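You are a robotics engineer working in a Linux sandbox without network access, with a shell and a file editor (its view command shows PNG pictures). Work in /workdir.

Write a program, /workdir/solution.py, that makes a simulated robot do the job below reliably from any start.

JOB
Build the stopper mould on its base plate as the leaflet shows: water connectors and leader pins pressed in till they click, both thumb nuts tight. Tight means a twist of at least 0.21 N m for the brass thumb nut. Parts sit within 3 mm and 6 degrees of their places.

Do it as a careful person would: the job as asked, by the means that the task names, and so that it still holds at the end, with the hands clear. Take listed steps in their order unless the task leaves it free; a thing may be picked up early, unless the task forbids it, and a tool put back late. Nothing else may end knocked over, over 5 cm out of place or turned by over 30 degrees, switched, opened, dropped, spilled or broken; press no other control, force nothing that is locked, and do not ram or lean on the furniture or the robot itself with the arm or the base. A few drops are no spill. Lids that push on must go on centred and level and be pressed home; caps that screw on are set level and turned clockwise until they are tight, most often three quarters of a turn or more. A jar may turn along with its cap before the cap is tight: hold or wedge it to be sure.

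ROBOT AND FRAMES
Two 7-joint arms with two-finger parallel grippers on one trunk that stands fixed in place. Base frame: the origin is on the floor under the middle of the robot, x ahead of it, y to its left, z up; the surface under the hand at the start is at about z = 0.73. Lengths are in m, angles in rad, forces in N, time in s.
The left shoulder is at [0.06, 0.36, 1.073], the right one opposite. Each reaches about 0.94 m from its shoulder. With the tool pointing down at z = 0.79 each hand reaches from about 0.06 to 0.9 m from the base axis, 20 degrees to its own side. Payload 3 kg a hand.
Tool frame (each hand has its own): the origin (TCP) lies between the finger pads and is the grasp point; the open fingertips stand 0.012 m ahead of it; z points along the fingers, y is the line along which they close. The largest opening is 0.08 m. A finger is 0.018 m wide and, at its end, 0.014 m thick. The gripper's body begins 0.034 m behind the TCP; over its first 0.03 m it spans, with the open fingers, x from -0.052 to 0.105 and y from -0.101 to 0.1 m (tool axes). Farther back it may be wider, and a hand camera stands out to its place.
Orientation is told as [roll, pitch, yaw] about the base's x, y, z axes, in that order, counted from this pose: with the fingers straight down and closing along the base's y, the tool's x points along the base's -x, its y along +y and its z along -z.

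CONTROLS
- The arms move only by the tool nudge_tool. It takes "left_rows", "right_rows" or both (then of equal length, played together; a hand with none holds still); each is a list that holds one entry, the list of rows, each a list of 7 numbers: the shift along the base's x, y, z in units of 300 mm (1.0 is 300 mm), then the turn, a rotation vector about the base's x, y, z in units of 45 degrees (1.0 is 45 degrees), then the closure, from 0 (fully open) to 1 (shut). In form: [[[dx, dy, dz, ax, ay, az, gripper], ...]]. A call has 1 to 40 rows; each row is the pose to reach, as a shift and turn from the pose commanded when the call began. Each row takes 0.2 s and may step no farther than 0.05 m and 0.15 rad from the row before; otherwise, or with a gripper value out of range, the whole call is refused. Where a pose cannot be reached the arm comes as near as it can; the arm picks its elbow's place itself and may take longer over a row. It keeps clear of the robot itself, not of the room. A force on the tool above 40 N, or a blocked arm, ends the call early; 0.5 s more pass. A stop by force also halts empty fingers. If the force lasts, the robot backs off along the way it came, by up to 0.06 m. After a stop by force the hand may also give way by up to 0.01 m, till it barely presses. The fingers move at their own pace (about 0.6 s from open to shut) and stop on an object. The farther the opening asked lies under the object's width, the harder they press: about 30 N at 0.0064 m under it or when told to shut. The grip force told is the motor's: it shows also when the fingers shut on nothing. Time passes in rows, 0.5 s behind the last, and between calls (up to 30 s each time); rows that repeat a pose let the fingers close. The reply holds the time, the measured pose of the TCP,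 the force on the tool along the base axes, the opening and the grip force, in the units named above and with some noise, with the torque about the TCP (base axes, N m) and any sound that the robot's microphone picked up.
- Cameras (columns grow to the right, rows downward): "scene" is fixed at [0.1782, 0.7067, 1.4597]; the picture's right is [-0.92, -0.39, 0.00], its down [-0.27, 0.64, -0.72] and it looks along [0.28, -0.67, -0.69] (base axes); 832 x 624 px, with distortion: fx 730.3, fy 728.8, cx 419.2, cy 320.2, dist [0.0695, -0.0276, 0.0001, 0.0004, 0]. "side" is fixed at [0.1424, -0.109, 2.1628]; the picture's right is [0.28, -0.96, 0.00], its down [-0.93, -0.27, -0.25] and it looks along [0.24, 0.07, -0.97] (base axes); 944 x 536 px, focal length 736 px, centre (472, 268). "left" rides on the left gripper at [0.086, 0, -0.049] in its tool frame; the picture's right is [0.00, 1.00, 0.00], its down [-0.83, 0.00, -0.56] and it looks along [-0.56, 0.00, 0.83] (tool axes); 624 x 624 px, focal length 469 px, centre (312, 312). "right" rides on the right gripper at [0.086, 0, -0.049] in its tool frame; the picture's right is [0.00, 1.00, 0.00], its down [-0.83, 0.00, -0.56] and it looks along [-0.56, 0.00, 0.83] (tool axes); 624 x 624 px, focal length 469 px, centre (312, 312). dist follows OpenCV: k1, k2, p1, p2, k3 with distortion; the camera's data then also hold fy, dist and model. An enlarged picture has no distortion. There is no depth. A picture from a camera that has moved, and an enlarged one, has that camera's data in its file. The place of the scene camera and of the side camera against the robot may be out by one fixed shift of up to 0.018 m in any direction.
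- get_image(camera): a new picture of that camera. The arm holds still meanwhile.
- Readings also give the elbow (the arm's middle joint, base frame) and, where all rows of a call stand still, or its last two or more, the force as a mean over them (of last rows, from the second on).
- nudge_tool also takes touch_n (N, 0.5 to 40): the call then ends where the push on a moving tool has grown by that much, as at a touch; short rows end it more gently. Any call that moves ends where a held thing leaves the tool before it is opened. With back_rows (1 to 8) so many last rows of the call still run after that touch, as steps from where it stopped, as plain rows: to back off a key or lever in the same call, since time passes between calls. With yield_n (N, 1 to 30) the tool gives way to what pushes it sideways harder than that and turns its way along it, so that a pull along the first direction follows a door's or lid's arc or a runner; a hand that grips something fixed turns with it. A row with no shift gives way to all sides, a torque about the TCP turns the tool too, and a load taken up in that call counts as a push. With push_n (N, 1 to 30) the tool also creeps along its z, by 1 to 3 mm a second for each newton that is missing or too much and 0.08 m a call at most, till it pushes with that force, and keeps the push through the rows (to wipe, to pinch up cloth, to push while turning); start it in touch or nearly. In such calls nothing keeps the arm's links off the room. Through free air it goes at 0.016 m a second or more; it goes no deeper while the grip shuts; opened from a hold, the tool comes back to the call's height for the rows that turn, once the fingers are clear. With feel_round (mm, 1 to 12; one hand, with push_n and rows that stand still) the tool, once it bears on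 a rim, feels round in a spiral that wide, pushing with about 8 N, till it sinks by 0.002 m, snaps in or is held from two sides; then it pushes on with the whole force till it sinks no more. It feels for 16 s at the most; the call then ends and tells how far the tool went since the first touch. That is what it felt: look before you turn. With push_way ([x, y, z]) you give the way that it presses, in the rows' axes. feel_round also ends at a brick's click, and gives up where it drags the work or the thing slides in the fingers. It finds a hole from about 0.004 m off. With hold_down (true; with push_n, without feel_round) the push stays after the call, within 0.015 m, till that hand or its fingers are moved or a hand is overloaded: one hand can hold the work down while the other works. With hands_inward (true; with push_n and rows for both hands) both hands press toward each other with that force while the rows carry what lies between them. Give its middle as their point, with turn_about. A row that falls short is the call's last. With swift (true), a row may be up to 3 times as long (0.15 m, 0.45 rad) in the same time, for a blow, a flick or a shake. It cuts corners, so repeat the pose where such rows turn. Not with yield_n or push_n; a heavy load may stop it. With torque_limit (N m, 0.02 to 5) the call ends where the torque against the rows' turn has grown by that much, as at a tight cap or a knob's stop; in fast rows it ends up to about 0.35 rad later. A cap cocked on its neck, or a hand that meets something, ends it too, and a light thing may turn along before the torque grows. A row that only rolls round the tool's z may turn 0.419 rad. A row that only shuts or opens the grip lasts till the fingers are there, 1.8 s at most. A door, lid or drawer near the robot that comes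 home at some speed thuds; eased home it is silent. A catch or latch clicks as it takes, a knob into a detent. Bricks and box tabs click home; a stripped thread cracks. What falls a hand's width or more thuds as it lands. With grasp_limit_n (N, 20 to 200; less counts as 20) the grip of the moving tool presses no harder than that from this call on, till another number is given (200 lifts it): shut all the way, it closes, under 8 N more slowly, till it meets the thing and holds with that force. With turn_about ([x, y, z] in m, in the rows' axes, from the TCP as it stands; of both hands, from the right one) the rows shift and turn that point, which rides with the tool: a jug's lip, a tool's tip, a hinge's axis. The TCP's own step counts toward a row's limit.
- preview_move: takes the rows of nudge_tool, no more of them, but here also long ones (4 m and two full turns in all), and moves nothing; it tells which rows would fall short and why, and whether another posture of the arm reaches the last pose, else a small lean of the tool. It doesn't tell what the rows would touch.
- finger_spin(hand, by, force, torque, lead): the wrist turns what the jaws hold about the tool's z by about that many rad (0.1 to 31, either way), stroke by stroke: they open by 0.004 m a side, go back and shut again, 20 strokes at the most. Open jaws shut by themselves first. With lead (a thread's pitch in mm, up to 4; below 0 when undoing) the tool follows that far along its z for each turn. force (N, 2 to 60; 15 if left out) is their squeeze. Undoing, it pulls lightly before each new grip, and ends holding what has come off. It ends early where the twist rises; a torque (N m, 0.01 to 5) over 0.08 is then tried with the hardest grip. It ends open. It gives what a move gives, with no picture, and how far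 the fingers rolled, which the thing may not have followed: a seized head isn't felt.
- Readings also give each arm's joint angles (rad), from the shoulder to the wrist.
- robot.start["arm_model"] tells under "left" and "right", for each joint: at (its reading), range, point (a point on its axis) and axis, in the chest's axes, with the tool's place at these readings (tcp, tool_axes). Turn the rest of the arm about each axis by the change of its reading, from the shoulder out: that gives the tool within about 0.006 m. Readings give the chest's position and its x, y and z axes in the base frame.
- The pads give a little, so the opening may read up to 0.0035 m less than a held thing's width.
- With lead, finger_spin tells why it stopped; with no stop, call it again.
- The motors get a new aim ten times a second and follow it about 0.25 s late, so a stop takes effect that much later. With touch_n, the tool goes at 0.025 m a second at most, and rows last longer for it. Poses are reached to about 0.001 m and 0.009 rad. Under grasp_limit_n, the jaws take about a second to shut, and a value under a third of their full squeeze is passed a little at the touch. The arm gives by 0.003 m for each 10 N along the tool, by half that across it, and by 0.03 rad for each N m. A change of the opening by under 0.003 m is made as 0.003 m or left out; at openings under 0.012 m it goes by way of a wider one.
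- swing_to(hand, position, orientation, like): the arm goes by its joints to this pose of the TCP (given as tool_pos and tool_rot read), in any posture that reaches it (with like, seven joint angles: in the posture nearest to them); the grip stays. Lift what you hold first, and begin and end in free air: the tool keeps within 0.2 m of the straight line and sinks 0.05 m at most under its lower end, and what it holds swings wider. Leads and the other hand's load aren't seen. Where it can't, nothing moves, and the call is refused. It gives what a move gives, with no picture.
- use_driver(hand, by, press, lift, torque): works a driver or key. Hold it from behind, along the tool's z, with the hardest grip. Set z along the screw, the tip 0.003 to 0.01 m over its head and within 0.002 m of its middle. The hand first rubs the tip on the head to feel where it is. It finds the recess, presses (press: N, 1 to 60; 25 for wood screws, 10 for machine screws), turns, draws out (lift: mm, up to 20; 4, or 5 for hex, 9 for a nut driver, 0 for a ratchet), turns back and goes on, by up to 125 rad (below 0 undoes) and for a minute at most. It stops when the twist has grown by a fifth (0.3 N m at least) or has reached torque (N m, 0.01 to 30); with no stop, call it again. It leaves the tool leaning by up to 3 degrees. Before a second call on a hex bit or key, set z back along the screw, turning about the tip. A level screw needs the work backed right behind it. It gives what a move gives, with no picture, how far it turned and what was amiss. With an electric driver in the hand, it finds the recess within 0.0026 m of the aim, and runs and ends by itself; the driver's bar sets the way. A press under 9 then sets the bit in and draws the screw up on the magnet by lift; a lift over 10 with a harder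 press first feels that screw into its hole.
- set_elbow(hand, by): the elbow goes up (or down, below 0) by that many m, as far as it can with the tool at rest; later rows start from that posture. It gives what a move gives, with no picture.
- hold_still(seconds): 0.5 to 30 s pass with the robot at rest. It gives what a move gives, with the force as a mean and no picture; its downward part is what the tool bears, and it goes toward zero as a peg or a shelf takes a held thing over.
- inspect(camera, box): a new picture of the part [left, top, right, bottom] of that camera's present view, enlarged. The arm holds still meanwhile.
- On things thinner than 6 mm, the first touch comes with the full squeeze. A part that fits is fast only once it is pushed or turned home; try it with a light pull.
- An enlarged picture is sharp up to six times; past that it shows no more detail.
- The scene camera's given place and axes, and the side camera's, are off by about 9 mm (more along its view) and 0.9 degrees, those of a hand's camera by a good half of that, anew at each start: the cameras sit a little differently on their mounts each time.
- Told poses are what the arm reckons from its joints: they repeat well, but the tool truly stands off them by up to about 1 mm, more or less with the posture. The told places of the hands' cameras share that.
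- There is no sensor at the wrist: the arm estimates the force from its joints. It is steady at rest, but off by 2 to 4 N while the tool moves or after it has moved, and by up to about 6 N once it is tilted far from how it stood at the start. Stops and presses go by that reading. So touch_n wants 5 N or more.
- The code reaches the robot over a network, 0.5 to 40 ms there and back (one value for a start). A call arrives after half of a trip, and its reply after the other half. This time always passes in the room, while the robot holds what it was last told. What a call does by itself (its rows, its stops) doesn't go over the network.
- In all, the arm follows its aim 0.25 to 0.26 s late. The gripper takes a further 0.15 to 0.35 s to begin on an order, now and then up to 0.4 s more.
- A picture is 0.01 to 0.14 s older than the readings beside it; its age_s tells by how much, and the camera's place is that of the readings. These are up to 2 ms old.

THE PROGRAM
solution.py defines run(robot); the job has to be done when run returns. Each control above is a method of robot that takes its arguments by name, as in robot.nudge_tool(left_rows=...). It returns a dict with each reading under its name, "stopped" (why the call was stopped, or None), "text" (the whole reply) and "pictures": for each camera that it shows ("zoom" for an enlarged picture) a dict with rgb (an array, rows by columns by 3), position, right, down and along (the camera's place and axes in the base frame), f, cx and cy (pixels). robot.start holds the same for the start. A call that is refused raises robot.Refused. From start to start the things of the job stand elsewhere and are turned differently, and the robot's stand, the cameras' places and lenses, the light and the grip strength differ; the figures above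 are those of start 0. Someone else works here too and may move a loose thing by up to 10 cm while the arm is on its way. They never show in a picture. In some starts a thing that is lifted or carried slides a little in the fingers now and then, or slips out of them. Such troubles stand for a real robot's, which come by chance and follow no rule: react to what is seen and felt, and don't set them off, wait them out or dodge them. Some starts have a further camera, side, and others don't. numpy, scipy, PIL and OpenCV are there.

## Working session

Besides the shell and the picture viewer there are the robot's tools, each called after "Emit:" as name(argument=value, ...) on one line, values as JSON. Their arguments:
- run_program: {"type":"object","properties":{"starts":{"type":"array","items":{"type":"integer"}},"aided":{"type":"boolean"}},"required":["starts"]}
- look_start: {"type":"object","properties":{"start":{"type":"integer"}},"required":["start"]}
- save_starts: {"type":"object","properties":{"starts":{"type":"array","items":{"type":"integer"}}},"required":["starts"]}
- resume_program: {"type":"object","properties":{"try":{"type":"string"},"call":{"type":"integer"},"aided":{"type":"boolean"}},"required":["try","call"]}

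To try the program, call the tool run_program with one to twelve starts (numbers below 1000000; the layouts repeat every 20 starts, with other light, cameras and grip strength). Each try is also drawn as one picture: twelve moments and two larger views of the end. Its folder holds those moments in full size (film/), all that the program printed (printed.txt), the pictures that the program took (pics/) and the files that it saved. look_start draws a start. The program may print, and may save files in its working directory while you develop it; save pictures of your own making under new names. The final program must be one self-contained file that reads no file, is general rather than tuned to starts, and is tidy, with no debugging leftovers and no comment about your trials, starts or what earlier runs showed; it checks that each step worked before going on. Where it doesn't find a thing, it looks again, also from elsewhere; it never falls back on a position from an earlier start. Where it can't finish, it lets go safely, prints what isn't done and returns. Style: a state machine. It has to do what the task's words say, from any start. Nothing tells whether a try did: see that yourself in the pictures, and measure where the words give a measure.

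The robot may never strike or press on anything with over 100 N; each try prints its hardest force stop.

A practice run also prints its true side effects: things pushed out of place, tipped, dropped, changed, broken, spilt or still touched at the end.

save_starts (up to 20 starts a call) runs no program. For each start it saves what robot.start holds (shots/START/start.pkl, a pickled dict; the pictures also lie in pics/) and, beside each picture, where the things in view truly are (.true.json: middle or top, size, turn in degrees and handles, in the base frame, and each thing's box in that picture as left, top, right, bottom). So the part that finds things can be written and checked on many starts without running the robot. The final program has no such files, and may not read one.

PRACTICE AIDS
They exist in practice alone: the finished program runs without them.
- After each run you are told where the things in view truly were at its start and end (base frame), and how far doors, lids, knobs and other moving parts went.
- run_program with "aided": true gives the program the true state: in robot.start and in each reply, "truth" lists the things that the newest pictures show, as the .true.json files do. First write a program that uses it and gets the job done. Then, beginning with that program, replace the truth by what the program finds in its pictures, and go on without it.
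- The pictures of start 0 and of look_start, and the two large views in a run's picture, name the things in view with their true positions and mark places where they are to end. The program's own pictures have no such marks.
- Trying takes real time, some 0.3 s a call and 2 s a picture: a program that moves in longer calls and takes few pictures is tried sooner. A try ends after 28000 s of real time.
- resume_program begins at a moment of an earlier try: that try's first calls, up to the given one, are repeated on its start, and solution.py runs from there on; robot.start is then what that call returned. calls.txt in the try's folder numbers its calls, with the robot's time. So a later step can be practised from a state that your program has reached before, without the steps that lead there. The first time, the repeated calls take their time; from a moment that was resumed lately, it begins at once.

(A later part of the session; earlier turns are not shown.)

```bash
cd /workdir && cat src/e_hand.py src/kin.py src/a_geom.py src/z_dev.py
```

```text
# ---------------------------------------------------------------- hands

CAMERA = pose(rotation(Y * -34.26 * DEG) @ rotation(Z * 90 * DEG), (0.0859, 0, -0.0485))
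WIDEST = 0.08
FINGERTIP = 12 * MM
FINGER = Block((23, 27, 47))
BODY_BOXES = np.array([[(-21, -102, -50), (21, 102, -34)], [(-32, -103, -115), (32, 103, -44)],
                       [(-53, -18, -115), (-27, 18, -47)], [(75, -14, -90), (114, 14, -49)],
                       [(32, -14, -115), (85, 14, -72)], [(-60, -60, -300), (60, 60, -108)]]) * MM
FINGER_BOXES = np.array([[(-9, 0, 5), (9, 15, 12)], [(-9.5, 0, -5), (9.5, 18, 5)],
                         [(-10, 0, -18), (10, 22, -5)], [(-11, 0, -34), (11, 27, -18)]]) * MM


class Trouble(Exception):
    """A step did not go as it should."""


def hand_boxes(opening):
    """The hand as boxes in the tool's frame, each given by two opposite corners."""
    finger = FINGER_BOXES + Y * opening / 2
    return np.vstack([BODY_BOXES, finger, finger * [1, -1, 1]])


def lowest_corners(tool, opening):
    """The heights of the lowest corner of the hand's body, and of its fingers."""
    heights = tool[2, 3] + (hand_boxes(opening) * tool[2, :3]).min(axis=1).sum(axis=1)
    return np.array([heights[:len(BODY_BOXES)].min(), heights[len(BODY_BOXES):].min()])


def raised(frame, height):
    return shift(z=max(height - frame[2, 3], 0)) @ frame


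def camera_at(place, yaw, lean):
    """The tool's pose that brings its camera to a place."""
    tool = tool_down((0, 0, 0), yaw, lean)
    return shift(*place - (tool @ CAMERA)[:3, 3]) @ tool


def looking_at(target, distance, yaw, lean):
    """The tool's pose whose camera faces a target from a distance."""
    return camera_at(target - distance * (tool_down((0, 0, 0), yaw, lean) @ CAMERA)[:3, 2], yaw, lean)


class Hand:
    """One arm with its gripper and camera. 'aim' is the pose last commanded, 'tool' the measured one."""

    def __init__(self, robot, side):
        self.robot, self.side = robot, side
        self.sign = 1 if side == "left" else -1
        self.arm = Kinematics(robot.start["arm_model"][side], np.array(robot.start["chest position"]))
        self.home = tool_down((0.40, 0.62 * self.sign, 1.1))
        self.mount, self.white = pose(), None
        self.note(robot.start)
        self.aim, self.opening = self.tool, WIDEST

    def note(self, reply):
        def reading(name):
            return np.array(reply[f"{self.side}_{name}"])

        self.reply = reply
        self.tool = pose(Rotation.from_euler("xyz", reading("tool_rot")).as_matrix(), reading("tool_pos")) @ DOWNWARD
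        self.joints, self.force, self.width = reading("joint angles"), reading("force"), float(reading("grip_width"))

    def arrive(self, reply, goal):
        """Takes in the reply to a move and tells whether it got there."""
        self.note(reply)
        distance, angle = gap(self.tool, goal)
        self.aim = self.tool if reply["stopped"] else goal
        return not reply["stopped"] and distance < 4 * MM and angle < 0.06

    def glide(self, goal, stride=0.04, pause=0, **options):
        """Moves straight to a pose, by rows of a given length."""
        distance, angle = gap(goal, self.aim)
        count = int(min(np.ceil(max(distance / stride, angle / 0.12, 1)), 40 - pause))
        move = np.r_[(goal[:3, 3] - self.aim[:3, 3]) / 0.3,
                     rotation_vector(goal[:3, :3] @ self.aim[:3, :3].T) / (np.pi / 4)]
        rows = [[*(move * min(row / count, 1)).tolist(), float(1 - self.opening / WIDEST)]
                for row in range(1, count + pause + 1)]
        return self.arrive(self.robot.nudge_tool(**{f"{self.side}_rows": [rows]}, **options), goal)

    def move(self, goal, **options):
        """Moves through free air, where the tool stands just as it is commanded."""
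        for _ in range(2):
            if self.glide(goal, **options):
                return
            self.aim = self.tool
            if self.reply["stopped"]:
                break
        raise Trouble(f"the {self.side} hand was held up ({self.reply['stopped'] or 'out of reach'})")

    def ease(self):
        """Takes the load off the tool by commanding it to where it is."""
        if gap(self.aim, self.tool)[0] > MM:
            self.glide(self.tool, stride=5 * MM)

    def back_off(self, way):
        """Draws away from a contact."""
        self.ease()
        self.glide(shift(*way) @ self.aim, stride=0.01)
        self.aim = self.tool

    def grip(self, opening):
        self.opening = min(opening, WIDEST)
        self.glide(self.aim, pause=1)

    def withdraw(self):
        """Eases the fingers off whatever they touch and draws them back."""
        if gap(self.aim, self.home)[0] > 0.01:
            self.grip(max(self.opening, self.width + 0.008))
            self.back_off(-0.07 * self.tool[:3, 2])

    def twirl(self, angle, torque, pitch):
        """Screws on what lies between the fingers, and returns how far they rolled."""
        self.note(self.robot.finger_spin(hand=self.side, by=float(angle), force=15, torque=torque, lead=pitch / MM))
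        self.aim, self.opening = self.tool, self.width
        return self.reply["fingers rolled"]

    def swing(self, goal, posture=None, retry=True):
        """Goes to a pose by the joints, through free air; where that is refused, straight for half of the way."""
        posture = self.arm.solve(goal) if posture is None else self.arm.follow(goal, posture)
        if posture is None:
            raise Trouble(f"the {self.side} arm has no posture for a pose")
        orientation = Rotation.from_matrix((goal @ DOWNWARD)[:3, :3]).as_euler("xyz")
        try:
            reply = self.robot.swing_to(hand=self.side, position=goal[:3, 3].tolist(),
                                        orientation=orientation.tolist(), like=posture.tolist())
        except self.robot.Refused as refusal:
            if not retry:
                raise Trouble(f"the {self.side} arm could not swing ({refusal})") from refusal
            halfway = self.arm.forward((self.joints + posture) / 2)[0]
            self.move(pose(halfway[:3, :3], (self.aim[:3, 3] + goal[:3, 3]) / 2))
            self.swing(goal, posture, retry=False)
            return
        if not self.arrive(reply, goal):
            self.aim = self.tool
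            raise Trouble(f"the {self.side} arm's swing was cut short ({reply['stopped']})")

    def picture(self, target=None, radius=None):
        """A picture as it comes, enlarged around a target if one is given."""
        if target is None:
            return self.robot.get_image(camera=self.side)["pictures"][self.side]
        local = carry(inverse(self.tool @ CAMERA @ self.mount), target)
        half = np.clip(469 * radius / local[2], 60, 311)
        middle = np.clip(312 + 469 * local[:2] / local[2], half, 624 - half)
        box = np.r_[middle - half, middle + half].astype(int).tolist()
        return self.robot.inspect(camera=self.side, box=box)["pictures"]["zoom"]

    def look(self, target=None, radius=None):
        picture = self.picture(target, radius)
        if self.white is None:
            pixels = picture["rgb"][:450].reshape(-1, 3) + 1.0
            self.white = np.median(pixels / pixels.mean(axis=1, keepdims=True), axis=0)
        fingers = [(FINGER, self.tool @ shift(0, side * (self.width / 2 + FINGER.half[1] + MM), -34 * MM))
                   for side in (1, -1)]
        return View(picture, self.mount, self.white, fingers)

class Kinematics:
    """One arm's joints, from the model that the robot tells."""

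    EASY = np.array([0.3, 0.2, 0.0, 2.0, 0.0, 1.2, -0.8])
    STIFFNESS = np.array([0.25, 0.1, 1.0, 0.1, 0.3, 0.15, 0.05])
    MARGIN = 0.08

    def __init__(self, model, chest):
        self.zero = np.array(model["at"])
        self.low, self.high = np.array(model["range"]).T
        self.points = np.array(model["point"]) + chest
        self.axes = unit(np.array(model["axis"]))
        turn = Rotation.from_matrix(np.array(model["tool_axes"]).T).as_matrix()
        self.tool = pose(turn, np.array(model["tcp"]) + chest)

    def forward(self, joints):
        """The tool's pose, and each joint's point and axis."""
        turn, place = np.eye(3), np.zeros(3)
        points, axes = np.zeros((7, 3)), np.zeros((7, 3))
        for i, angle in enumerate(joints - self.zero):
            points[i], axes[i] = turn @ self.points[i] + place, turn @ self.axes[i]
            turn = turn @ rotation(self.axes[i] * angle)
            place = points[i] - turn @ self.points[i]
        return pose(turn, place) @ self.tool, points, axes

    def follow(self, goal, joints, relax=0.0):
        """Joint angles near the given ones that reach the goal, or None."""
        low, high = self.low + self.MARGIN, self.high - self.MARGIN
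        joints = np.clip(joints, low, high)
        for step in range(40):
            tool, points, axes = self.forward(joints)
            error = np.r_[goal[:3, 3] - tool[:3, 3],
                          0.3 * cv2.Rodrigues(goal[:3, :3] @ tool[:3, :3].T)[0][:, 0]]
            pull = relax * self.STIFFNESS * (self.EASY - joints) * (step < 20)
            if np.linalg.norm(error) < 3e-4 and not pull.any():
                return joints
            jacobian = np.vstack([np.cross(axes, tool[:3, 3] - points).T, 0.3 * axes.T])
            free = np.ones(7)
            for _ in range(2):
                active = jacobian * free
                change = pull * free + active.T @ np.linalg.solve(
                    active @ active.T + 2e-4 * np.eye(6), error - active @ pull)
                free = free * ((joints + change > low) & (joints + change < high))
                if free.all():
                    break
            joints = np.clip(joints + change * min(1, 0.5 / (np.abs(change).max() + 1e-9)), low, high)
        return None

    def strain(self, joints):
        """How far a posture is from an easy one, and how near the joints' ends."""
        room = np.minimum(joints - self.low, self.high - joints)
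        return (self.STIFFNESS @ (joints - self.EASY) ** 2
                + 8 * np.sum(np.maximum(0.4 - room, 0) ** 2) + 3 * max(0.9 - joints[3], 0))

    def room(self, joints, cloud):
        """How far the forearm and the wrist keep from a cloud of points."""
        _, points, axes = self.forward(joints)
        forearm = points[4] + np.outer((0, 0.2, 0.4), points[3] - points[4])
        balls = (forearm[:, None] + np.outer((-0.07, 0, 0.07), axes[5])).reshape(-1, 3)
        cloud = cloud[cloud[:, 2] > balls[:, 2].min() - 0.08]
        return np.linalg.norm(cloud[:, None] - balls, axis=2).min(initial=1) - 0.06

    def solve(self, goal):
        """The easiest posture that reaches the goal, or None."""
        offset = goal[:2, 3] - self.points[0, :2]
        swing = np.arctan2(offset[1], offset[0]) * self.axes[0, 2]
        found = []
        for forearm in (0.0,) if goal[2, 2] < -0.9 else (0.0, 1.2, -1.2):
            seed = np.array([swing, 0.3, 0.0, 2.0, forearm, 1.2, -0.8])
            tool, _, axes = self.forward(seed)
            rest = tool[:3, :3].T @ align(goal[:3, 2], tool[:3, 2]) @ goal[:3, 0]
            seed[6] += np.arctan2(rest[1], rest[0]) * np.sign(axes[6] @ tool[:3, 2])
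            for relax in (0.5, 0.0):
                joints = self.follow(goal, seed, relax)
                if joints is not None:
                    found.append(joints)
                    break
        return min(found, key=self.strain, default=None)

"""Builds the stopper mould on its base plate, following the leaflet.

Lengths are in metres unless a name or comment says mm; poses are 4 x 4 matrices.
"""
import contextlib
import copy
import itertools
from dataclasses import dataclass, field

import cv2
import numpy as np
from scipy.optimize import least_squares
from scipy.spatial import cKDTree
from scipy.spatial.transform import Rotation

MM = 0.001
DEG = np.pi / 180
X, Y, Z = np.eye(3)


# ---------------------------------------------------------------- geometry

def rotation(vector):
    return cv2.Rodrigues(np.asarray(vector, float))[0]


def rotation_vector(matrix):
    return Rotation.from_matrix(matrix).as_rotvec()


def pose(turn=None, place=(0, 0, 0)):
    result = np.eye(4)
    if turn is not None:
        result[:3, :3] = turn
    result[:3, 3] = place
    return result


def shift(x=0.0, y=0.0, z=0.0):
    return pose(None, (x, y, z))


def spin(axis, angle):
    return pose(rotation(axis * angle))


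def inverse(frame):
    return pose(frame[:3, :3].T, -frame[:3, :3].T @ frame[:3, 3])


def carry(frame, points):
    return np.asarray(points) @ frame[:3, :3].T + frame[:3, 3]


def unit(vectors):
    return vectors / (np.linalg.norm(vectors, axis=-1, keepdims=True) + 1e-12)


def heading(frame, axis=0):
    return np.arctan2(frame[1, axis], frame[0, axis])


def gap(a, b):
    """Distance and angle between two poses."""
    return (np.linalg.norm(a[:3, 3] - b[:3, 3]),
            np.linalg.norm(rotation_vector(a[:3, :3] @ b[:3, :3].T)))


def align(a, b):
    """The smallest rotation that takes direction a to direction b."""
    axis = np.cross(a, b)
    return rotation(unit(axis) * np.arctan2(np.linalg.norm(axis), np.dot(a, b)))


DOWNWARD = pose(np.diag([-1.0, 1.0, -1.0]))


def tool_down(place, yaw=0.0, lean=0.0):
    """The tool pointing down; a positive lean raises its camera."""
    return shift(*place) @ spin(Z, yaw) @ spin(Y, lean) @ DOWNWARD



# ---------------------------------------------------------------- development only
import pickle, time, io, base64
np.set_printoptions(precision=2, suppress=True, linewidth=170)
SHARED = {k.name: k for k in (*PARTS, PIN_RACK, LONG_RACK, BASE_PLATE)}
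SHARED.update({f"step{i}": s for i, s in enumerate(STEPS)})
CALLS = [0]
REFS = {}


class Spy:
    def __init__(self, robot):
        self.robot, self.start, self.Refused = robot, robot.start, robot.Refused

    def __getattr__(self, name):
        def call(**kw):
            CALLS[0] += 1
            r = getattr(self.robot, name)(**kw)
            self.last = r
            extra = {k: v for k, v in r.items() if not k.startswith(("left_", "right_", "chest", "text", "pictures", "truth", "time_s", "stopped")) and "joints allow" not in k and "stops so far" not in k}
            opts = {k: v for k, v in kw.items() if k in ("touch_n", "push_n", "feel_round", "by", "torque", "torque_limit", "yield_n")}
            h = kw.get("hand") or ("left" if "left_rows" in kw else "right")
            if name not in ("get_image", "inspect") and (opts or extra or r.get("stopped") or abs(r[h + "_gripper_force"] - getattr(Spy, h, 0)) > 8):
                print(f"    #{CALLS[0]} t={r['time_s']:.0f} {name} {h} {opts} z={r[h + '_tool_pos'][2]} F={r[h + '_force']} w={r[h + '_grip_width']} g={r[h + '_gripper_force']}", (r.get("stopped") or "").split("hand): ")[-1].replace("the force on the tool changed by as much as was asked", "TOUCH@").split("@")[0][:90], extra or "")
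            if name not in ("get_image", "inspect"):
                setattr(Spy, h, r[h + "_gripper_force"])
            return r
        return call


class Saver(pickle.Pickler):
    def persistent_id(self, obj):
        if isinstance(obj, Spy):
            return "robot"
        if isinstance(obj, View):
            if id(obj) not in REFS:
                REFS[id(obj)] = len(REFS)
                with open(f"ref_{REFS[id(obj)]}.pkl", "wb") as f:
                    pickle.dump({k: v.astype(np.float16) if k == "image" else v for k, v in obj.__dict__.items() if k not in ("tensor", "heeded", "screens")}, f)
            return f"view:{REFS[id(obj)]}"
        if isinstance(obj, (Kind, Step)):
            return next(k for k, v in SHARED.items() if v is obj)
        if isinstance(obj, type) and obj.__name__ in globals() and obj.__module__ == Kind.__module__:
            return "class:" + obj.__name__
        return None


def restore(data, robot, folder):
    class Loader(pickle.Unpickler):
        def persistent_load(self, key):
            if key.startswith("view:"):
                view = View.__new__(View)
                view.__dict__.update(pickle.load(open(f"{folder}/ref_{key[5:]}.pkl", "rb")), screens=[])
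                view.image = view.image.astype(np.float32)
                return view
            return robot if key == "robot" else globals()[key[6:]] if key.startswith("class:") else SHARED[key]
    return Loader(io.BytesIO(data)).load()


def checkpoint(builder, state):
    name = state.__name__
    built = len(builder.site.built) if builder.site else -1
    if name == "choose" or name == "take":
        print(f"== #{CALLS[0]} {name} {built} {STEPS[built].kind.name if built < len(STEPS) else ''}" + (f" {builder.taking.hand.side}>{builder.placing.hand.side} aside={builder.moving_aside}" if name == "take" else "")) if name == "take" else None
    else:
        print(f"  - #{CALLS[0]} {name}")
    for hand in builder.hands:
        hand.reply = {k: v for k, v in hand.reply.items() if k not in ("pictures", "truth")}
    with open(f"state_{CALLS[0]:04d}_{name}.pkl", "wb") as f:
        Saver(f).dump(builder)
    if STOP_AT is not None and name == "choose" and built >= STOP_AT:
        raise StopIteration


def dev_view(tag, view, items, text, others=()):
    print(f"    #{CALLS[0]} {tag}: {text}")
    im = np.clip(view.image[..., ::-1], 0, 255).astype(np.uint8).copy()
    for shape, frame in items:
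        for p in view.edges_of(shape, frame, others)[1]:
            cv2.circle(im, tuple(int(x * 16) for x in p), 10, (255, 0, 255), -1, cv2.LINE_AA, 4)
    cv2.imwrite(f"dev_{CALLS[0]:04d}_{tag}.jpg", im)


def dev_masks(views):
    if len(views) < 9:
        cv2.imwrite(f"dev_{CALLS[0]:04d}_masks.jpg", np.hstack([np.clip(v.image[..., ::-1] * (0.35 + 0.65 * v.heeded[..., None]), 0, 255) for v in views[:3]]))


def dev_survey(builder, pairs):
    site = builder.site
    print("base", site.base[:3, 3] * 1e3, heading(site.base) / DEG, "clutter", len(site.clutter))
    print(*[f"{''.join(w[0] for w in t.kind.name.split())}:{t.score:.2f}" for t in site.things])
    im = np.zeros((700, 450, 3), np.uint8)
    for pts, tint in ((site.clutter, (0.3, 0.6, 1)), (site.cloud()[len(site.clutter):], (1, 1, 0.5))):
        for p in pts[np.argsort(pts[:, 2])]:
            cv2.circle(im, (int((p[0] - site.base[0, 3] + 0.3) * 500), int(350 - (p[1] - site.base[1, 3]) * 500)), 2, [float(c * min(255, 60 + (p[2] - site.level) * 1200)) for c in tint], -1)
    cv2.imwrite("dev_map.jpg", im)


import builtins
LOG = open("log.txt", "w")


def print(*a, **k):
    text = " ".join(map(str, a))
    LOG.write(text + "\n"); LOG.flush()
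    if not text.startswith((" ", "==", "base ")) and text.count(":0.") < 5:
        builtins.print(f"#{CALLS[0]} {text[:150]}")


def run(robot):
    spy = Spy(robot)
    try:
        if RESUME is None:
            builder = Builder(spy)
            builder.run(builder.locate_base)
        else:
            CALLS[0] = RESUME[1]
            builder = restore(base64.b64decode(RESUME[0]), spy, RESUME[3])
            builder.run(getattr(builder, RESUME[2]))
    except StopIteration:
        pass
```

```bash
cd /workdir && cat src/b_shapes.py
```

```text
# ---------------------------------------------------------------- shapes

def circle(centre, radius, spacing):
    """Points and tangents of a level circle."""
    count = 4 * max(3, int(np.pi / 2 * radius / spacing))
    angles = np.arange(count) * 2 * np.pi / count
    outward = np.c_[np.cos(angles), np.sin(angles), np.zeros(count)]
    return np.hstack([centre + radius * outward, np.cross(Z, outward)])


def line(a, b, spacing):
    """Points and tangents of a straight edge."""
    a, b = np.asarray(a, float), np.asarray(b, float)
    count = max(1, int(np.linalg.norm(b - a) / spacing))
    along = (np.arange(count)[:, None] + 0.5) / count
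    return np.hstack([a + (b - a) * along, np.tile(unit(b - a), (count, 1))])


def trace(polygon, spacing):
    """Evenly spaced points round a polygon."""
    closed = np.vstack([polygon, polygon[:1]])
    way = np.r_[0, np.cumsum(np.linalg.norm(np.diff(closed, axis=0), axis=1))]
    stops = np.linspace(0, way[-1], int(np.clip(way[-1] / spacing, 12, 400)), endpoint=False)
    return np.stack([np.interp(stops, way, values) for values in closed.T], axis=1)


class Turned:
    """A body of revolution about z. The profile lists (height, radius) in mm."""

    SPACING = 1.2 * MM

    def __init__(self, profile, bore=0.0, reversible=False):
        self.profile = np.array(profile, float) * MM
        self.bore, self.reversible = bore * MM, reversible
        self.height, radius = self.profile.max(axis=0)
        self.half = np.array([radius, radius, self.height / 2])
        self.walls = np.array([[*a, *b] for a, b in itertools.pairwise(self.profile) if b[0] > a[0]])
        steps = [point for i, point in enumerate(self.profile) if i in (0, len(profile) - 1)
                 or point[0] in (self.profile[i - 1, 0], self.profile[i + 1, 0])]
        self.rims = np.vstack([circle(Z * h, r, self.SPACING) for h, r in steps])
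        self.mouths = [circle(Z * h, self.bore, self.SPACING) for h in (0, self.height)]

    def radius_at(self, height):
        return np.interp(height, *self.profile.T, left=0, right=0)

    def corners(self, margin):
        """Points that span the body, grown by a margin."""
        return np.vstack([circle(Z * (h + margin * (2 * h / self.height - 1)), r + margin, 4 * MM)[:, :3]
                          for h, r in self.profile])

    def surface(self):
        """Points all over the body, for keeping clear of it."""
        heights = np.linspace(0, self.height, int(self.height / (4 * MM)) + 2)
        rings = (*self.profile, *zip(heights, self.radius_at(heights)))
        return np.vstack([circle(Z * h, r, 2 * MM)[:, :3] for h, r in rings])

    def edges(self, eye):
        """The edges that show from a point, as rows of point and tangent."""
        distance = np.hypot(*eye[:2]) + 1e-9
        toward = np.array([*eye[:2] / distance, 0])
        across = np.cross(Z, toward)
        found = [self.rims]
        for h0, r0, h1, r1 in self.walls:
            cosine = (r0 + (r1 - r0) / (h1 - h0) * (eye[2] - h0)) / distance
            for side in (1, -1) if abs(cosine) < 0.9 else ():
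                outward = cosine * toward + side * np.sqrt(1 - cosine ** 2) * across
                found.append(line(Z * h0 + r0 * outward, Z * h1 + r1 * outward, self.SPACING))
        if self.bore and not 0 < eye[2] < self.height:
            found.append(self.mouths[int(eye[2] > 0)])
        found = np.vstack(found)
        mouth = np.hypot(found[:, 0], found[:, 1]) < self.bore + 1e-6
        return found[mouth | ~self.hides(found[:, :3], eye)]

    def hides(self, points, eye):
        """Which points lie behind the body, seen from the eye."""
        ray = (eye - points)[:, None]
        start = points[:, None]
        h0, r0, h1, r1 = self.walls.T
        ends = (np.stack([h0 + 0.2 * MM, h1 - 0.2 * MM])[:, None] - start[..., 2]) / (ray[..., 2] + 1e-12)
        first, last = np.maximum(ends.min(0), 0), np.minimum(ends.max(0), 1)
        nearest = -np.sum(start[..., :2] * ray[..., :2], -1) / (np.sum(ray[..., :2] ** 2, -1) + 1e-12)
        at = start + ray * np.clip(nearest, first, last)[..., None]
        radius = r0 + (r1 - r0) * (at[..., 2] - h0) / (h1 - h0)
        return np.any((first < last) & (np.hypot(at[..., 0], at[..., 1]) < radius - 0.25 * MM), axis=1)

    def skin(self, eye, low, high):
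        """Points of the surface between two heights that face the eye."""
        heights, angles = np.meshgrid(np.linspace(low, high, 7)[1:-1], np.arange(12) * np.pi / 6)
        outward = np.c_[np.cos(angles.ravel()), np.sin(angles.ravel()), np.zeros(angles.size)]
        points = outward * self.radius_at(heights.ravel())[:, None] + Z * heights.ravel()[:, None]
        found = [points[np.sum(unit(eye - points) * outward, axis=1) > 0.3]]
        for end, facing in ((0, eye[2] < 0), (-1, eye[2] > self.height)):
            h, r = self.profile[end]
            if facing and low <= h <= high:
                found.append(circle(Z * h, (r + self.bore) / 2, 2 * MM)[:, :3])
        found = np.vstack(found)
        return found[~self.hides(found, eye)]

    def attitudes(self):
        """The ways in which it can rest on a level surface."""
        result = {"upright": pose()}
        if not self.reversible:
            result["inverted"] = shift(z=self.height) @ spin(X, np.pi)
        h, r = self.profile.T
        ahead = h > self.height / 2
        slope = max(np.min((r[i] - r[~ahead]) / (h[i] - h[~ahead])) for i in np.flatnonzero(ahead))
        lying = spin(Y, np.pi / 2 - np.arctan(slope)) @ shift(z=-self.height / 2)
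        result["lying"] = shift(z=-carry(lying, np.c_[r, 0 * r, h])[:, 2].min()) @ lying
        return result

    def resting_up(self, up):
        """Which way is up, in its own axes, once it has sunk into the attitude nearest to this one."""
        rise = min((1, -1, self.attitudes()["lying"][2, 2]), key=lambda z: abs(np.arcsin(z) - np.arcsin(0.999 * up[2])))
        return unit(up * [1, 1, 0]) * np.sqrt(1 - rise ** 2) + Z * rise


class Block:
    """A box standing on z = 0 with holes along x, given as (x, radius of the rim) in mm."""

    SPACING = 2.5 * MM

    def __init__(self, size, holes=(), blind=(), floors=()):
        self.half = np.array(size) * MM / 2
        self.height, self.reversible = 2 * self.half[2], not blind and not floors
        self.holes = [(s * x * MM, r * MM) for x, r in (*holes, *blind) for s in ((1, -1) if x else (1,))]
        through = [(s * x * MM, r * MM) for x, r in (*holes, *floors) for s in ((1, -1) if x else (1,))]
        self.mouths = [np.vstack([np.zeros((0, 6))] + [circle([x, 0, z], r, 2 * MM) for x, r in found])
                       for z, found in ((0, through), (self.height, self.holes))]
        self.sides = []
        for along, a, b in ((0, 1, 2), (1, 0, 2), (2, 0, 1)):
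            for sa, sb in itertools.product((1, -1), repeat=2):
                na, nb = np.eye(3)[a] * sa, np.eye(3)[b] * sb
                middle = (na + nb + Z) * self.half
                reach = np.eye(3)[along] * self.half
                self.sides.append((middle, na, nb, line(middle - reach, middle + reach, self.SPACING)))

    def corners(self, margin):
        return np.array(list(itertools.product((1, -1), repeat=3))) * (self.half + margin) + Z * self.half

    def surface(self):
        grid = np.stack(np.meshgrid(*(np.linspace(-1, 1, int(h / (3 * MM)) + 2) for h in self.half)), -1)
        rim = trace(np.array([(1, 1, 2), (1, -1, 2), (-1, -1, 2), (-1, 1, 2)]) * self.half, 1.5 * MM)
        return np.vstack([(grid[np.abs(grid).max(axis=-1) == 1] + Z) * self.half, rim])

    def edges(self, eye):
        found = [edge for middle, na, nb, edge in self.sides
                 if max(unit(eye - middle) @ na, unit(eye - middle) @ nb) > 0.08]
        if not 0 < eye[2] < self.height:
            found.append(self.mouths[int(eye[2] > 0)])
        return np.vstack([np.zeros((0, 6))] + found)

    def hides(self, points, eye):
        half = self.half - 0.3 * MM
        ends = (np.stack([-half, half])[:, None] + Z * self.half - points) / (eye - points + 1e-12)
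        return np.maximum(ends.min(0).max(1), 0) < np.minimum(ends.max(0).min(1), 1)

    def skin(self, eye, low, high):
        grid = np.array(list(itertools.product(np.linspace(-0.85, 0.85, 8), (-0.7, 0.7))))
        found = []
        for axis, sign in itertools.product(range(3), (1, -1)):
            points = (np.insert(grid, axis, sign, axis=1) + Z) * self.half
            if unit(eye - points.mean(axis=0))[axis] * sign > 0.4:
                found.append(points)
        return np.vstack([np.zeros((0, 3))] + found)

    def attitudes(self):
        result = {"upright": pose()}
        if not self.reversible:
            result["inverted"] = shift(z=self.height) @ spin(X, np.pi)
        if self.half[2] > 0.4 * self.half.max():
            result["lying"] = shift(z=self.half[0]) @ spin(Y, np.pi / 2) @ shift(z=-self.half[2])
            result["sideways"] = shift(z=self.half[1]) @ spin(X, np.pi / 2) @ shift(z=-self.half[2])
        return result

    def resting_up(self, up):
        return np.sign(up) * (np.abs(up) == np.abs(up).max())


class Assembly:
    """The base plate with its posts, and the parts on it as (shape, pose). The origin is on the plate's
    face, midway between the posts; x runs along them toward the IN port, y toward the ports."""

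    PORTS = np.array([[34, 58, 0], [-34, 58, 0]]) * MM
    SLAB = (Block((244, 122, 16)), shift(0, 17 * MM, -16 * MM))
    POSTS = [(shape, shift(x=side * x * MM)) for side in (1, -1) for x, shape in (
        (86, Turned([(0, 5), (101, 5), (102, 4)])), (50, Turned([(0, 6), (48.5, 6), (50, 4.5)])))]

    def __init__(self, parts=()):
        self.members = [self.SLAB, *self.POSTS, *parts]

    def edges(self, eye):
        found = [circle(port, 13 * MM, 1.5 * MM) for port in self.PORTS]
        for shape, frame in self.members:
            edges = shape.edges(carry(inverse(frame), eye))[::1 if isinstance(shape, Block) else 2]
            found.append(np.hstack([carry(frame, edges[:, :3]), edges[:, 3:] @ frame[:3, :3].T]))
        found = np.vstack(found)
        found = found[found[:, 2] > -1e-6]
        return found[~self.hides(found[:, :3], eye)]

    def hides(self, points, eye):
        return np.any([shape.hides(carry(inverse(frame), points), carry(inverse(frame), eye))
                       for shape, frame in self.members], axis=0)

    def surface(self):
        return np.vstack([carry(frame, shape.surface()) for shape, frame in self.members])


@dataclass(frozen=True, eq=False)
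class Kind:
    """A kind of thing. Its paint lists (colour, lowest height, highest height), and
    the fingertips go as far as 'grip' under its top; all in mm."""

    name: str
    shape: object
    paint: tuple = ()
    grip: float = 0.0
    count: int = 1
    rests: str = "upright"


CONNECTOR = Turned([(0, 3.9), (1.1, 5), (12, 5), (12, 8.3), (12.7, 8.8), (27.3, 8.8), (28, 8.3), (28, 4.5),
                    (32.8, 4.5), (33.8, 3.5), (35, 3.5), (36, 4.5), (40.5, 4.5), (41, 4)])
BLUE_CONNECTOR, RED_CONNECTOR = (
    Kind(f"{colour} connector", CONNECTOR, ((colour, 12, 28), ("brass", 1, 12), ("brass", 28, 40)), 12, 1, "lying")
    for colour in ("blue", "red"))
EJECTOR_PLATE = Kind("black ejector plate", Block((128, 56, 14), [(50, 7.6)], [(0, 8.3), (26, 8.3)]),
                     (("black", 0, 14),), 10)
EJECTOR_PIN = Kind("ejector pin", Turned([(0, 7), (6, 7), (6, 4), (87, 4), (88, 3)]), (("steel", 12, 88),), 18, 3)
RETAINER_PLATE = Kind("red retainer plate", Block((128, 56, 10), [(0, 5.9), (26, 5.9), (50, 7.6)]),
                      (("red", 0, 10),), 8)
SPRING = Kind("return spring", Turned([(0, 12.5), (2.5, 12.5), (2.5, 11.3), (22, 11.3), (22, 12.5), (24.5, 12.5)],
                                      6.5, True), (("yellow", 0, 24.5),), 9, 2)
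RISER = Kind("riser block", Block((40, 56, 50), [(0, 7)]), (("green", 0, 50),), 13, 2)
CORE_PLATE = Kind("silver core plate", Block((212, 56, 18), [(86, 6.8)], [(0, 11.9), (26, 11.9), (50, 7.2)],
                                             [(0, 5.7), (26, 5.7)]), (("steel", 0, 18),), 14)
LEADER_PIN = Kind("leader pin", Turned([(0, 4.8), (1.2, 6), (13, 6), (13, 8), (21.6, 8), (21.6, 7.6), (22.7, 6),
                                        (37, 6), (41, 4)]), (("jet", 0, 41),), 16, 2, "lying")
CORE = Kind("copper core", Turned([(0, 11), (6, 11), (6, 8.6), (32.5, 7.7), (34, 6.3)], 4.3),
            (("copper", 0, 34),), 16, 3)
CLAMP_PLATE = Kind("blue clamp plate", Block((212, 56, 10), [(0, 10.1), (26, 10.1), (50, 9.7), (86, 6.8)]),
                   (("blue", 0, 10),), 8)
NUT = Kind("thumb nut", Turned([(0, 9), (12, 9), (15, 13.8), (27, 13.8), (28, 13)], 5.6), (("brass", 0, 28),), 9, 2)
PIN_RACK = Kind("pin rack", Block((124, 34, 16), blind=[(0, 8.3), (45, 8.3)]), (("cream", 0, 16),))
LONG_RACK = Kind("long rack", Block((178, 34, 16), blind=[(24, 6.6), (72, 6.6)]), (("cream", 0, 16),))
BASE_PLATE = Kind("base plate", Assembly.SLAB[0])
PIN_POCKETS = [shift(x * MM, 0, 5 * MM) for x in (-45, 0, 45)]


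@dataclass(frozen=True)
class Step:
    """One part's place on the base plate, and the height at which its foot meets what guides it; in mm."""

    kind: Kind
    x: float
    y: float
    z: float
    mouth: float
    finish: str = "lay"

    @property
    def place(self):
        return shift(self.x * MM, self.y * MM, self.z * MM)


STEPS = (
    Step(BLUE_CONNECTOR, 34, 58, -12, 0, "press"),
    Step(RED_CONNECTOR, -34, 58, -12, 0, "press"),
    Step(EJECTOR_PLATE, 0, 0, 0, 50),
    *(Step(EJECTOR_PIN, x, 0, 8, 14) for x in (0, 26, -26)),
    Step(RETAINER_PLATE, 0, 0, 14, 96),
    *(Step(SPRING, x, 0, 24, 50) for x in (50, -50)),
    *(Step(RISER, x, 0, 0, 102) for x in (86, -86)),
    Step(CORE_PLATE, 0, 0, 50, 102),
    *(Step(LEADER_PIN, x, 0, 55, 68, "press") for x in (50, -50)),
    *(Step(CORE, x, 0, 62, 96) for x in (0, 26, -26)),
    Step(CLAMP_PLATE, 0, 0, 68, 102),
    *(Step(NUT, x, 0, 78, 102, "screw") for x in (86, -86)),
)
PARTS = tuple(dict.fromkeys(step.kind for step in STEPS))


@dataclass(eq=False)
class Thing:
    """One thing on the bench, and how well the pictures bore it out."""

    kind: Kind
    frame: np.ndarray
    score: float = 0.0

    @property
    def middle(self):
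        return carry(self.frame, Z * self.kind.shape.half)

    @property
    def top(self):
        return carry(self.frame, self.kind.shape.corners(0))[:, 2].max()

    @property
    def up(self):
        return self.kind.shape.resting_up(self.frame[2, :3])

    @property
    def lies(self):
        return abs(self.up[2]) < 0.9

    @property
    def stands(self):
        return self.up[2] >= 0.9

    @property
    def has_heading(self):
        return self.lies or isinstance(self.kind.shape, Block)

    def turned(self, turn):
        """The thing after a rotation about its middle."""
        return Thing(self.kind, pose(turn, self.middle) @ shift(*-self.middle) @ self.frame)

    def straightened(self):
        """The thing as it would rest if nothing tilted it."""
        return self.turned(align(self.frame[:3, :3] @ self.up, Z))

    def footprint(self, margin=0.0):
        """The outline seen from above, as a convex polygon."""
        corners = carry(self.frame, self.kind.shape.corners(margin))
        return cv2.convexHull(corners[:, :2].astype(np.float32))[:, 0]

    def encloses(self, points, margin):
        half = self.kind.shape.half
        return np.all(np.abs(carry(inverse(self.frame), points) - Z * half) < half + margin, axis=-1)
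```

```bash
cd /workdir && cat src/c_vision.py
```

```text
# ---------------------------------------------------------------- vision

LUMA_CHROMA = np.array([[0.3, 0.5, 0.2], [0.7, -0.7, 0.0], [0.4, 0.4, -0.8]], np.float32)
HUES = {"red": (2, 14), "copper": (20, 13), "brass": (43, 13), "yellow": (50, 12),
        "green": (135, 30), "blue": (216, 24)}
DARKS = {"black": 0.95, "jet": 0.6}


def sample(image, pixels, mode=cv2.INTER_LINEAR):
    pixels = np.atleast_3d(pixels).astype(np.float32)
    return cv2.remap(image, pixels[..., 0], pixels[..., 1], mode)


def structure(image, blur):
    """The structure tensor (xx, xy, yy) of a picture's colour gradient."""
    image = cv2.GaussianBlur(image @ LUMA_CHROMA.T, (0, 0), blur)
    dx, dy = cv2.Scharr(image, -1, 1, 0) / 32, cv2.Scharr(image, -1, 0, 1) / 32
    return np.dstack([(dx * dx).sum(2), (dx * dy).sum(2), (dy * dy).sum(2)])


class View:
    """One picture of a hand's camera. 'screens' are the (shape, pose) that stand in its way."""

    def __init__(self, picture, mount, white, screens=()):
        axes = np.c_[picture["right"], picture["down"], picture["along"]]
        self.told = pose(Rotation.from_matrix(axes).as_matrix(), picture["position"])
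        self.camera = self.told @ mount
        self.focal = picture["f"]
        self.centre = np.array([picture["cx"], picture["cy"]]) - 0.5
        self.image = picture["rgb"].astype(np.float32) / white.astype(np.float32)
        self.size = np.array(self.image.shape[1::-1])
        self.level = np.median(self.image)
        self.tensor = structure(self.image, 0.7)
        self.faint = max(2.5, 3 * np.sqrt(np.median(self.tensor[..., 0] + self.tensor[..., 2])))
        self.screens = list(screens)
        self.heeded = np.ones(self.image.shape[:2], np.float32)

    def heeding(self, mask):
        """The view with its edges counted only as far as a mask (0 to 1) says."""
        view = copy.copy(self)
        view.heeded, view.tensor = self.heeded * mask, self.tensor * mask[..., None]
        return view

    def since(self, earlier):
        """The view as far as it differs from an earlier one from the same place."""
        now, before = (cv2.GaussianBlur(view.image, (0, 0), 1.0) for view in (self, earlier))
        before *= np.median(now / (before + 1e-3), axis=(0, 1))
        near = np.ones((3, 3))
        change = np.maximum(cv2.erode(before, near) - now, now - cv2.dilate(before, near)).max(axis=2)
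        return self.heeding(cv2.dilate(np.clip(cv2.blur(np.clip(change, 0, 9), (3, 3)) / 2 - 1, 0, 1), np.ones((5, 5))))

    def apart_from(self, solids):
        """The view without the edges of some known (shape, pose)."""
        mask = np.ones_like(self.heeded)
        for shape, frame in solids:
            reach = 1.3 * MM * self.scale(frame[:3, 3])
            _, pixels, normals = self.edges_of(shape, frame)
            along = normals[:, ::-1] * [reach, -reach]
            cv2.polylines(mask, np.rint(np.stack([pixels - along, pixels + along], axis=1)).astype(np.int32),
                          False, 0, int(np.clip(1.5 * reach, 3, 15)))
        return self.heeding(mask)

    @property
    def eye(self):
        return self.camera[:3, 3]

    def project(self, points):
        local = (points - self.eye) @ self.camera[:3, :3]
        return self.centre + self.focal * local[..., :2] / np.maximum(local[..., 2:], 0.01)

    def on_level(self, pixels, height):
        rays = np.insert((pixels - self.centre) / self.focal, 2, 1, axis=-1) @ self.camera[:3, :3].T
        return self.eye + rays * (height - self.eye[2]) / np.minimum(rays[..., 2:], -0.05)

    def shows(self, points, others=()):
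        """Which points lie in the picture with nothing in front of them."""
        pixels = self.project(points)
        shown = np.all((pixels > 5) & (pixels < self.size - 6), axis=1)
        for shape, frame in (*self.screens, *others):
            if shown.any():
                local = inverse(frame)
                shown[shown] = ~shape.hides(carry(local, points[shown]), carry(local, self.eye))
        return shown

    def edges_of(self, shape, frame, others=()):
        """A shape's edge points in this view, with their pixels and normals."""
        edges = shape.edges(carry(inverse(frame), self.eye))
        points = carry(frame, edges[:, :3])
        shown = self.shows(points, others)
        points, tangents = points[shown], edges[shown, 3:] @ frame[:3, :3].T
        pixels = self.project(points)
        along = unit(self.project(points + 1e-4 * tangents) - pixels)
        return points, pixels, np.c_[along[:, 1], -along[:, 0]]

    def edge_strength(self, pixels, normals, offsets):
        """How clearly (0 to 1) an edge of the right direction shows at offsets along each normal."""
        tensor = sample(self.tensor, pixels[:, None] + normals[:, None] * offsets[:, None], cv2.INTER_CUBIC)
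        nx, ny = normals.T[:, :, None]
        across = tensor[..., 0] * nx ** 2 + 2 * tensor[..., 1] * nx * ny + tensor[..., 2] * ny ** 2
        strength = np.sqrt(np.maximum(4 * across - 3 * (tensor[..., 0] + tensor[..., 2]), 0))
        return strength / (strength + self.faint)

    def outline(self, shape, frame, margin):
        """The convex polygon that a shape, grown by a margin, covers in the picture."""
        return cv2.convexHull(self.project(carry(frame, shape.corners(margin))).astype(np.float32))[:, 0]

    def colour_at(self, colour, pixels):
        return colour_match(colour, sample(self.image, np.clip(pixels, 0, self.size - 1)[None]), self.level)[0]

    def scale(self, point):
        """Pixels for each metre at a point."""
        return self.focal / max((point - self.eye) @ self.camera[:3, 2], 0.02)


class EdgeSearch:
    """The edges that a view shows near a shape's expected ones."""

    def __init__(self, view, shape, frame, reach, others=()):
        self.view = view
        self.points, self.pixels, self.normals = view.edges_of(shape, frame, others)
        self.scale = view.scale(frame[:3, 3])
        self.reach = max(reach * self.scale, 2.0)
        offsets = np.arange(-np.ceil(self.reach) - 1, np.ceil(self.reach) + 1.1, 0.5 if self.reach < 12 else 1)
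        if not len(self.points):
            self.peaks = self.places = np.zeros((0, 1))
            return
        strength = view.edge_strength(self.pixels, self.normals, offsets)
        before, at, after = strength[:, :-2], strength[:, 1:-1], strength[:, 2:]
        self.peaks = np.where((at >= before) & (at > after) & (at > 0.35), at, 0)
        self.places = offsets[1:-1] + (offsets[1] - offsets[0]) * np.clip(
            0.5 * (before - after) / np.minimum(before - 2 * at + after, -1e-6), -1, 1)

    def match(self, expected, width):
        """For each point the offset of the likeliest edge, and its weight."""
        weights = self.peaks ** 2 * np.exp(-0.5 * ((self.places - expected[:, None]) / width) ** 2)
        best = np.arange(len(weights)), weights.argmax(axis=1)
        return self.places[best], weights[best]

    def slopes(self, origin):
        """How each point's offset changes as the shape shifts and turns about an origin."""
        turn = self.view.camera[:3, :3]
        depth = (self.points - self.view.eye) @ turn[:, 2]
        forward = -np.sum((self.pixels - self.view.centre) * self.normals, axis=1)
        by_shift = np.c_[self.normals * self.view.focal, forward] / depth[:, None] @ turn.T
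        return np.hstack([by_shift, np.cross(self.points - origin, by_shift)])


def freedoms(shifts=(), turns=()):
    """Ways in which a pose may be off, from (direction, how much) pairs."""
    return np.array([[*np.multiply(*s), 0, 0, 0] for s in shifts] + [[0, 0, 0, *np.multiply(*t)] for t in turns]).T


def fit(shape, frame, views, ways, reach, others=(), pivot=None):
    """Moves a shape, in the given ways, till its edges lie on those of the views."""
    pivot = frame[:3, 3] if pivot is None else pivot
    amounts = np.zeros(ways.shape[1])

    def moved():
        twist = ways @ amounts
        return pose(rotation(twist[3:]), pivot + twist[:3]) @ shift(*-pivot) @ frame

    for span in (reach, reach / 2, reach / 4):
        searches = [EdgeSearch(view, shape, moved(), span, others) for view in views]
        searches = [(s, s.slopes(pivot) @ ways) for s in searches if len(s.points) > 5]
        start = amounts.copy()
        for narrowing in (0.7, 0.5, 0.35, 0.25, 0.2):
            normal, gradient = np.eye(len(amounts)), -amounts
            for search, slopes in searches:
                expected = slopes @ (amounts - start)
                width = max(search.reach * narrowing, 1.0)
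                found, weights = search.match(expected, width)
                weighted = slopes.T * weights / (4 * width ** 2)
                normal = normal + weighted @ slopes
                gradient = gradient + weighted @ (found - expected)
            amounts = amounts + np.linalg.solve(normal, gradient)
    return moved()


def rarity(directions):
    """Weights of mean 1 under which each direction counts alike, however many edges have it."""
    weights = 1 / np.maximum(np.sum(np.abs(directions @ directions.T) > 0.97, axis=1), 4)
    return weights / weights.mean()


def support(shape, frame, views, tolerance, others=(), even=False):
    """The share of a shape's edges that the views bear out, and how many points say so.
    If it is to be even, one long straight edge doesn't make up for the rest."""
    shares = [np.zeros(0)]
    for view in views:
        search = EdgeSearch(view, shape, frame, 2 * tolerance, others)
        if len(search.points):
            weights = search.match(np.zeros(len(search.points)), max(tolerance * search.scale, 0.8))[1]
            shown = np.minimum(weights / 0.5, 1)
            shares.append(min(shown, shown * rarity(search.normals), key=np.sum) if even else shown)
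    shares = np.concatenate(shares)
    return shares.sum() / (len(shares) + 5), len(shares)


def colour_match(colour, rgb, level):
    """How well (0 to 1) white-balanced pixels suit a named colour."""
    hue, saturation, value = np.moveaxis(cv2.cvtColor(np.atleast_3d(rgb), cv2.COLOR_RGB2HSV), -1, 0)
    chroma = saturation * value / level
    if colour in DARKS:
        return np.clip(2.5 * (1 - value / level / DARKS[colour]), 0, 1) * (chroma < 0.2)
    if colour == "steel":
        return np.clip((value / level - 0.4) / 0.3, 0, 1) * (saturation < 0.2)
    if colour == "cream":
        return (value > level) * (saturation < 0.4) * 1.0
    middle, spread = HUES[colour]
    off = np.abs((hue - middle + 180) % 360 - 180) / spread
    match = np.clip(2 - 1.3 * off, 0, 1) * np.clip((saturation - 0.15) / 0.15, 0, 1) * np.clip(chroma / 0.15, 0, 1)
    return np.maximum(match, 0.45 * (value > 225)) if colour in ("brass", "copper") else match


def paint_match(kind, frame, view, others=()):
    """How well the worst of a thing's colours shows where it should, less how its main one shows around it."""
    shares = []
    for colour, low, high in kind.paint:
        points = carry(frame, kind.shape.skin(carry(inverse(frame), view.eye), low * MM, high * MM))
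        points = points[view.shows(points, others)]
        if len(points):
            shares.append(view.colour_at(colour, view.project(points)).mean())
    around = view.colour_at(kind.paint[0][0], trace(view.outline(kind.shape, frame, 6 * MM), 3)).mean()
    return min(shares, default=0.0) - around * (kind.paint[0][0] != "steel")


def find_ports(view, height):
    """The base plate's pose from its blue and red rings, or None."""
    rings = []
    for colour in ("blue", "red"):
        mask = colour_match(colour, cv2.GaussianBlur(view.image, (0, 0), 0.8), view.level) > 0.4
        found = []
        for contour in cv2.findContours(mask.astype(np.uint8), cv2.RETR_EXTERNAL, cv2.CHAIN_APPROX_NONE)[0]:
            points = view.on_level(contour[:, 0].astype(float), height)
            radii = np.linalg.norm(points - points.mean(axis=0), axis=1)
            if 10 * MM < radii.mean() < 16 * MM and radii.std() < 1.5 * MM:
                found.append(points.mean(axis=0))
        rings.append(found)
    blue_port, red_port = Assembly.PORTS
    for blue, red in itertools.product(*rings):
        if abs(np.linalg.norm(blue - red) - np.linalg.norm(blue_port - red_port)) < 6 * MM:
            turn = rotation(Z * np.arctan2(*(blue - red)[1::-1]))
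            return pose(turn, (blue + red) / 2) @ shift(*-(blue_port + red_port) / 2)
    return None


def calibrate(views, base):
    """Finds the base plate's pose and how each camera sits on its mount.

    'views' holds for each hand its pictures of the plate. Returns the pose and the mounts."""
    shape = Assembly()
    spread = np.array([0.02, 0.02, 0.01, 0.05] + [0.005, 0.005, 0.005, 0.01, 0.01, 0.01] * len(views))

    def apply(values):
        mounts = {}
        for side, six in zip(views, values[4:].reshape(-1, 6)):
            mounts[side] = pose(rotation(six[3:]), six[:3])
            for view in views[side]:
                view.camera = view.told @ mounts[side]
        return shift(*values[:3]) @ base @ spin(Z, values[3]), mounts

    def misfit(values):
        frame = apply(values)[0]
        return np.concatenate([weights * np.sum((view.project(carry(frame, points)) - pixels) * normals, axis=1)
                               for view, points, pixels, normals, weights in marks] + [values / spread])

    marks = []
    for view in itertools.chain(*views.values()):
        rough = find_ports(view, base[2, 3])
        rough = base if rough is None or gap(rough, base)[0] > 0.04 else rough
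        anyhow = freedoms([(axis, 0.01) for axis in (X, Y, Z)], [(axis, 0.03) for axis in (X, Y, Z)])
        frame = fit(shape, fit(shape, rough, [view], anyhow, 8 * MM), [view], anyhow, 3 * MM)
        if support(shape, frame, [view], 0.5 * MM)[0] > 0.45:
            search = EdgeSearch(view, shape, frame, MM)
            offsets, weights = search.match(np.zeros(len(search.points)), 1.0)
            marks.append((view, carry(inverse(frame), search.points),
                          search.pixels + search.normals * offsets[:, None], search.normals, weights / 8))
    if any(sum(mark[0] in own for mark in marks) < 4 for own in views.values()):
        return None
    return apply(least_squares(misfit, np.zeros(len(spread)), x_scale=spread).x)
```

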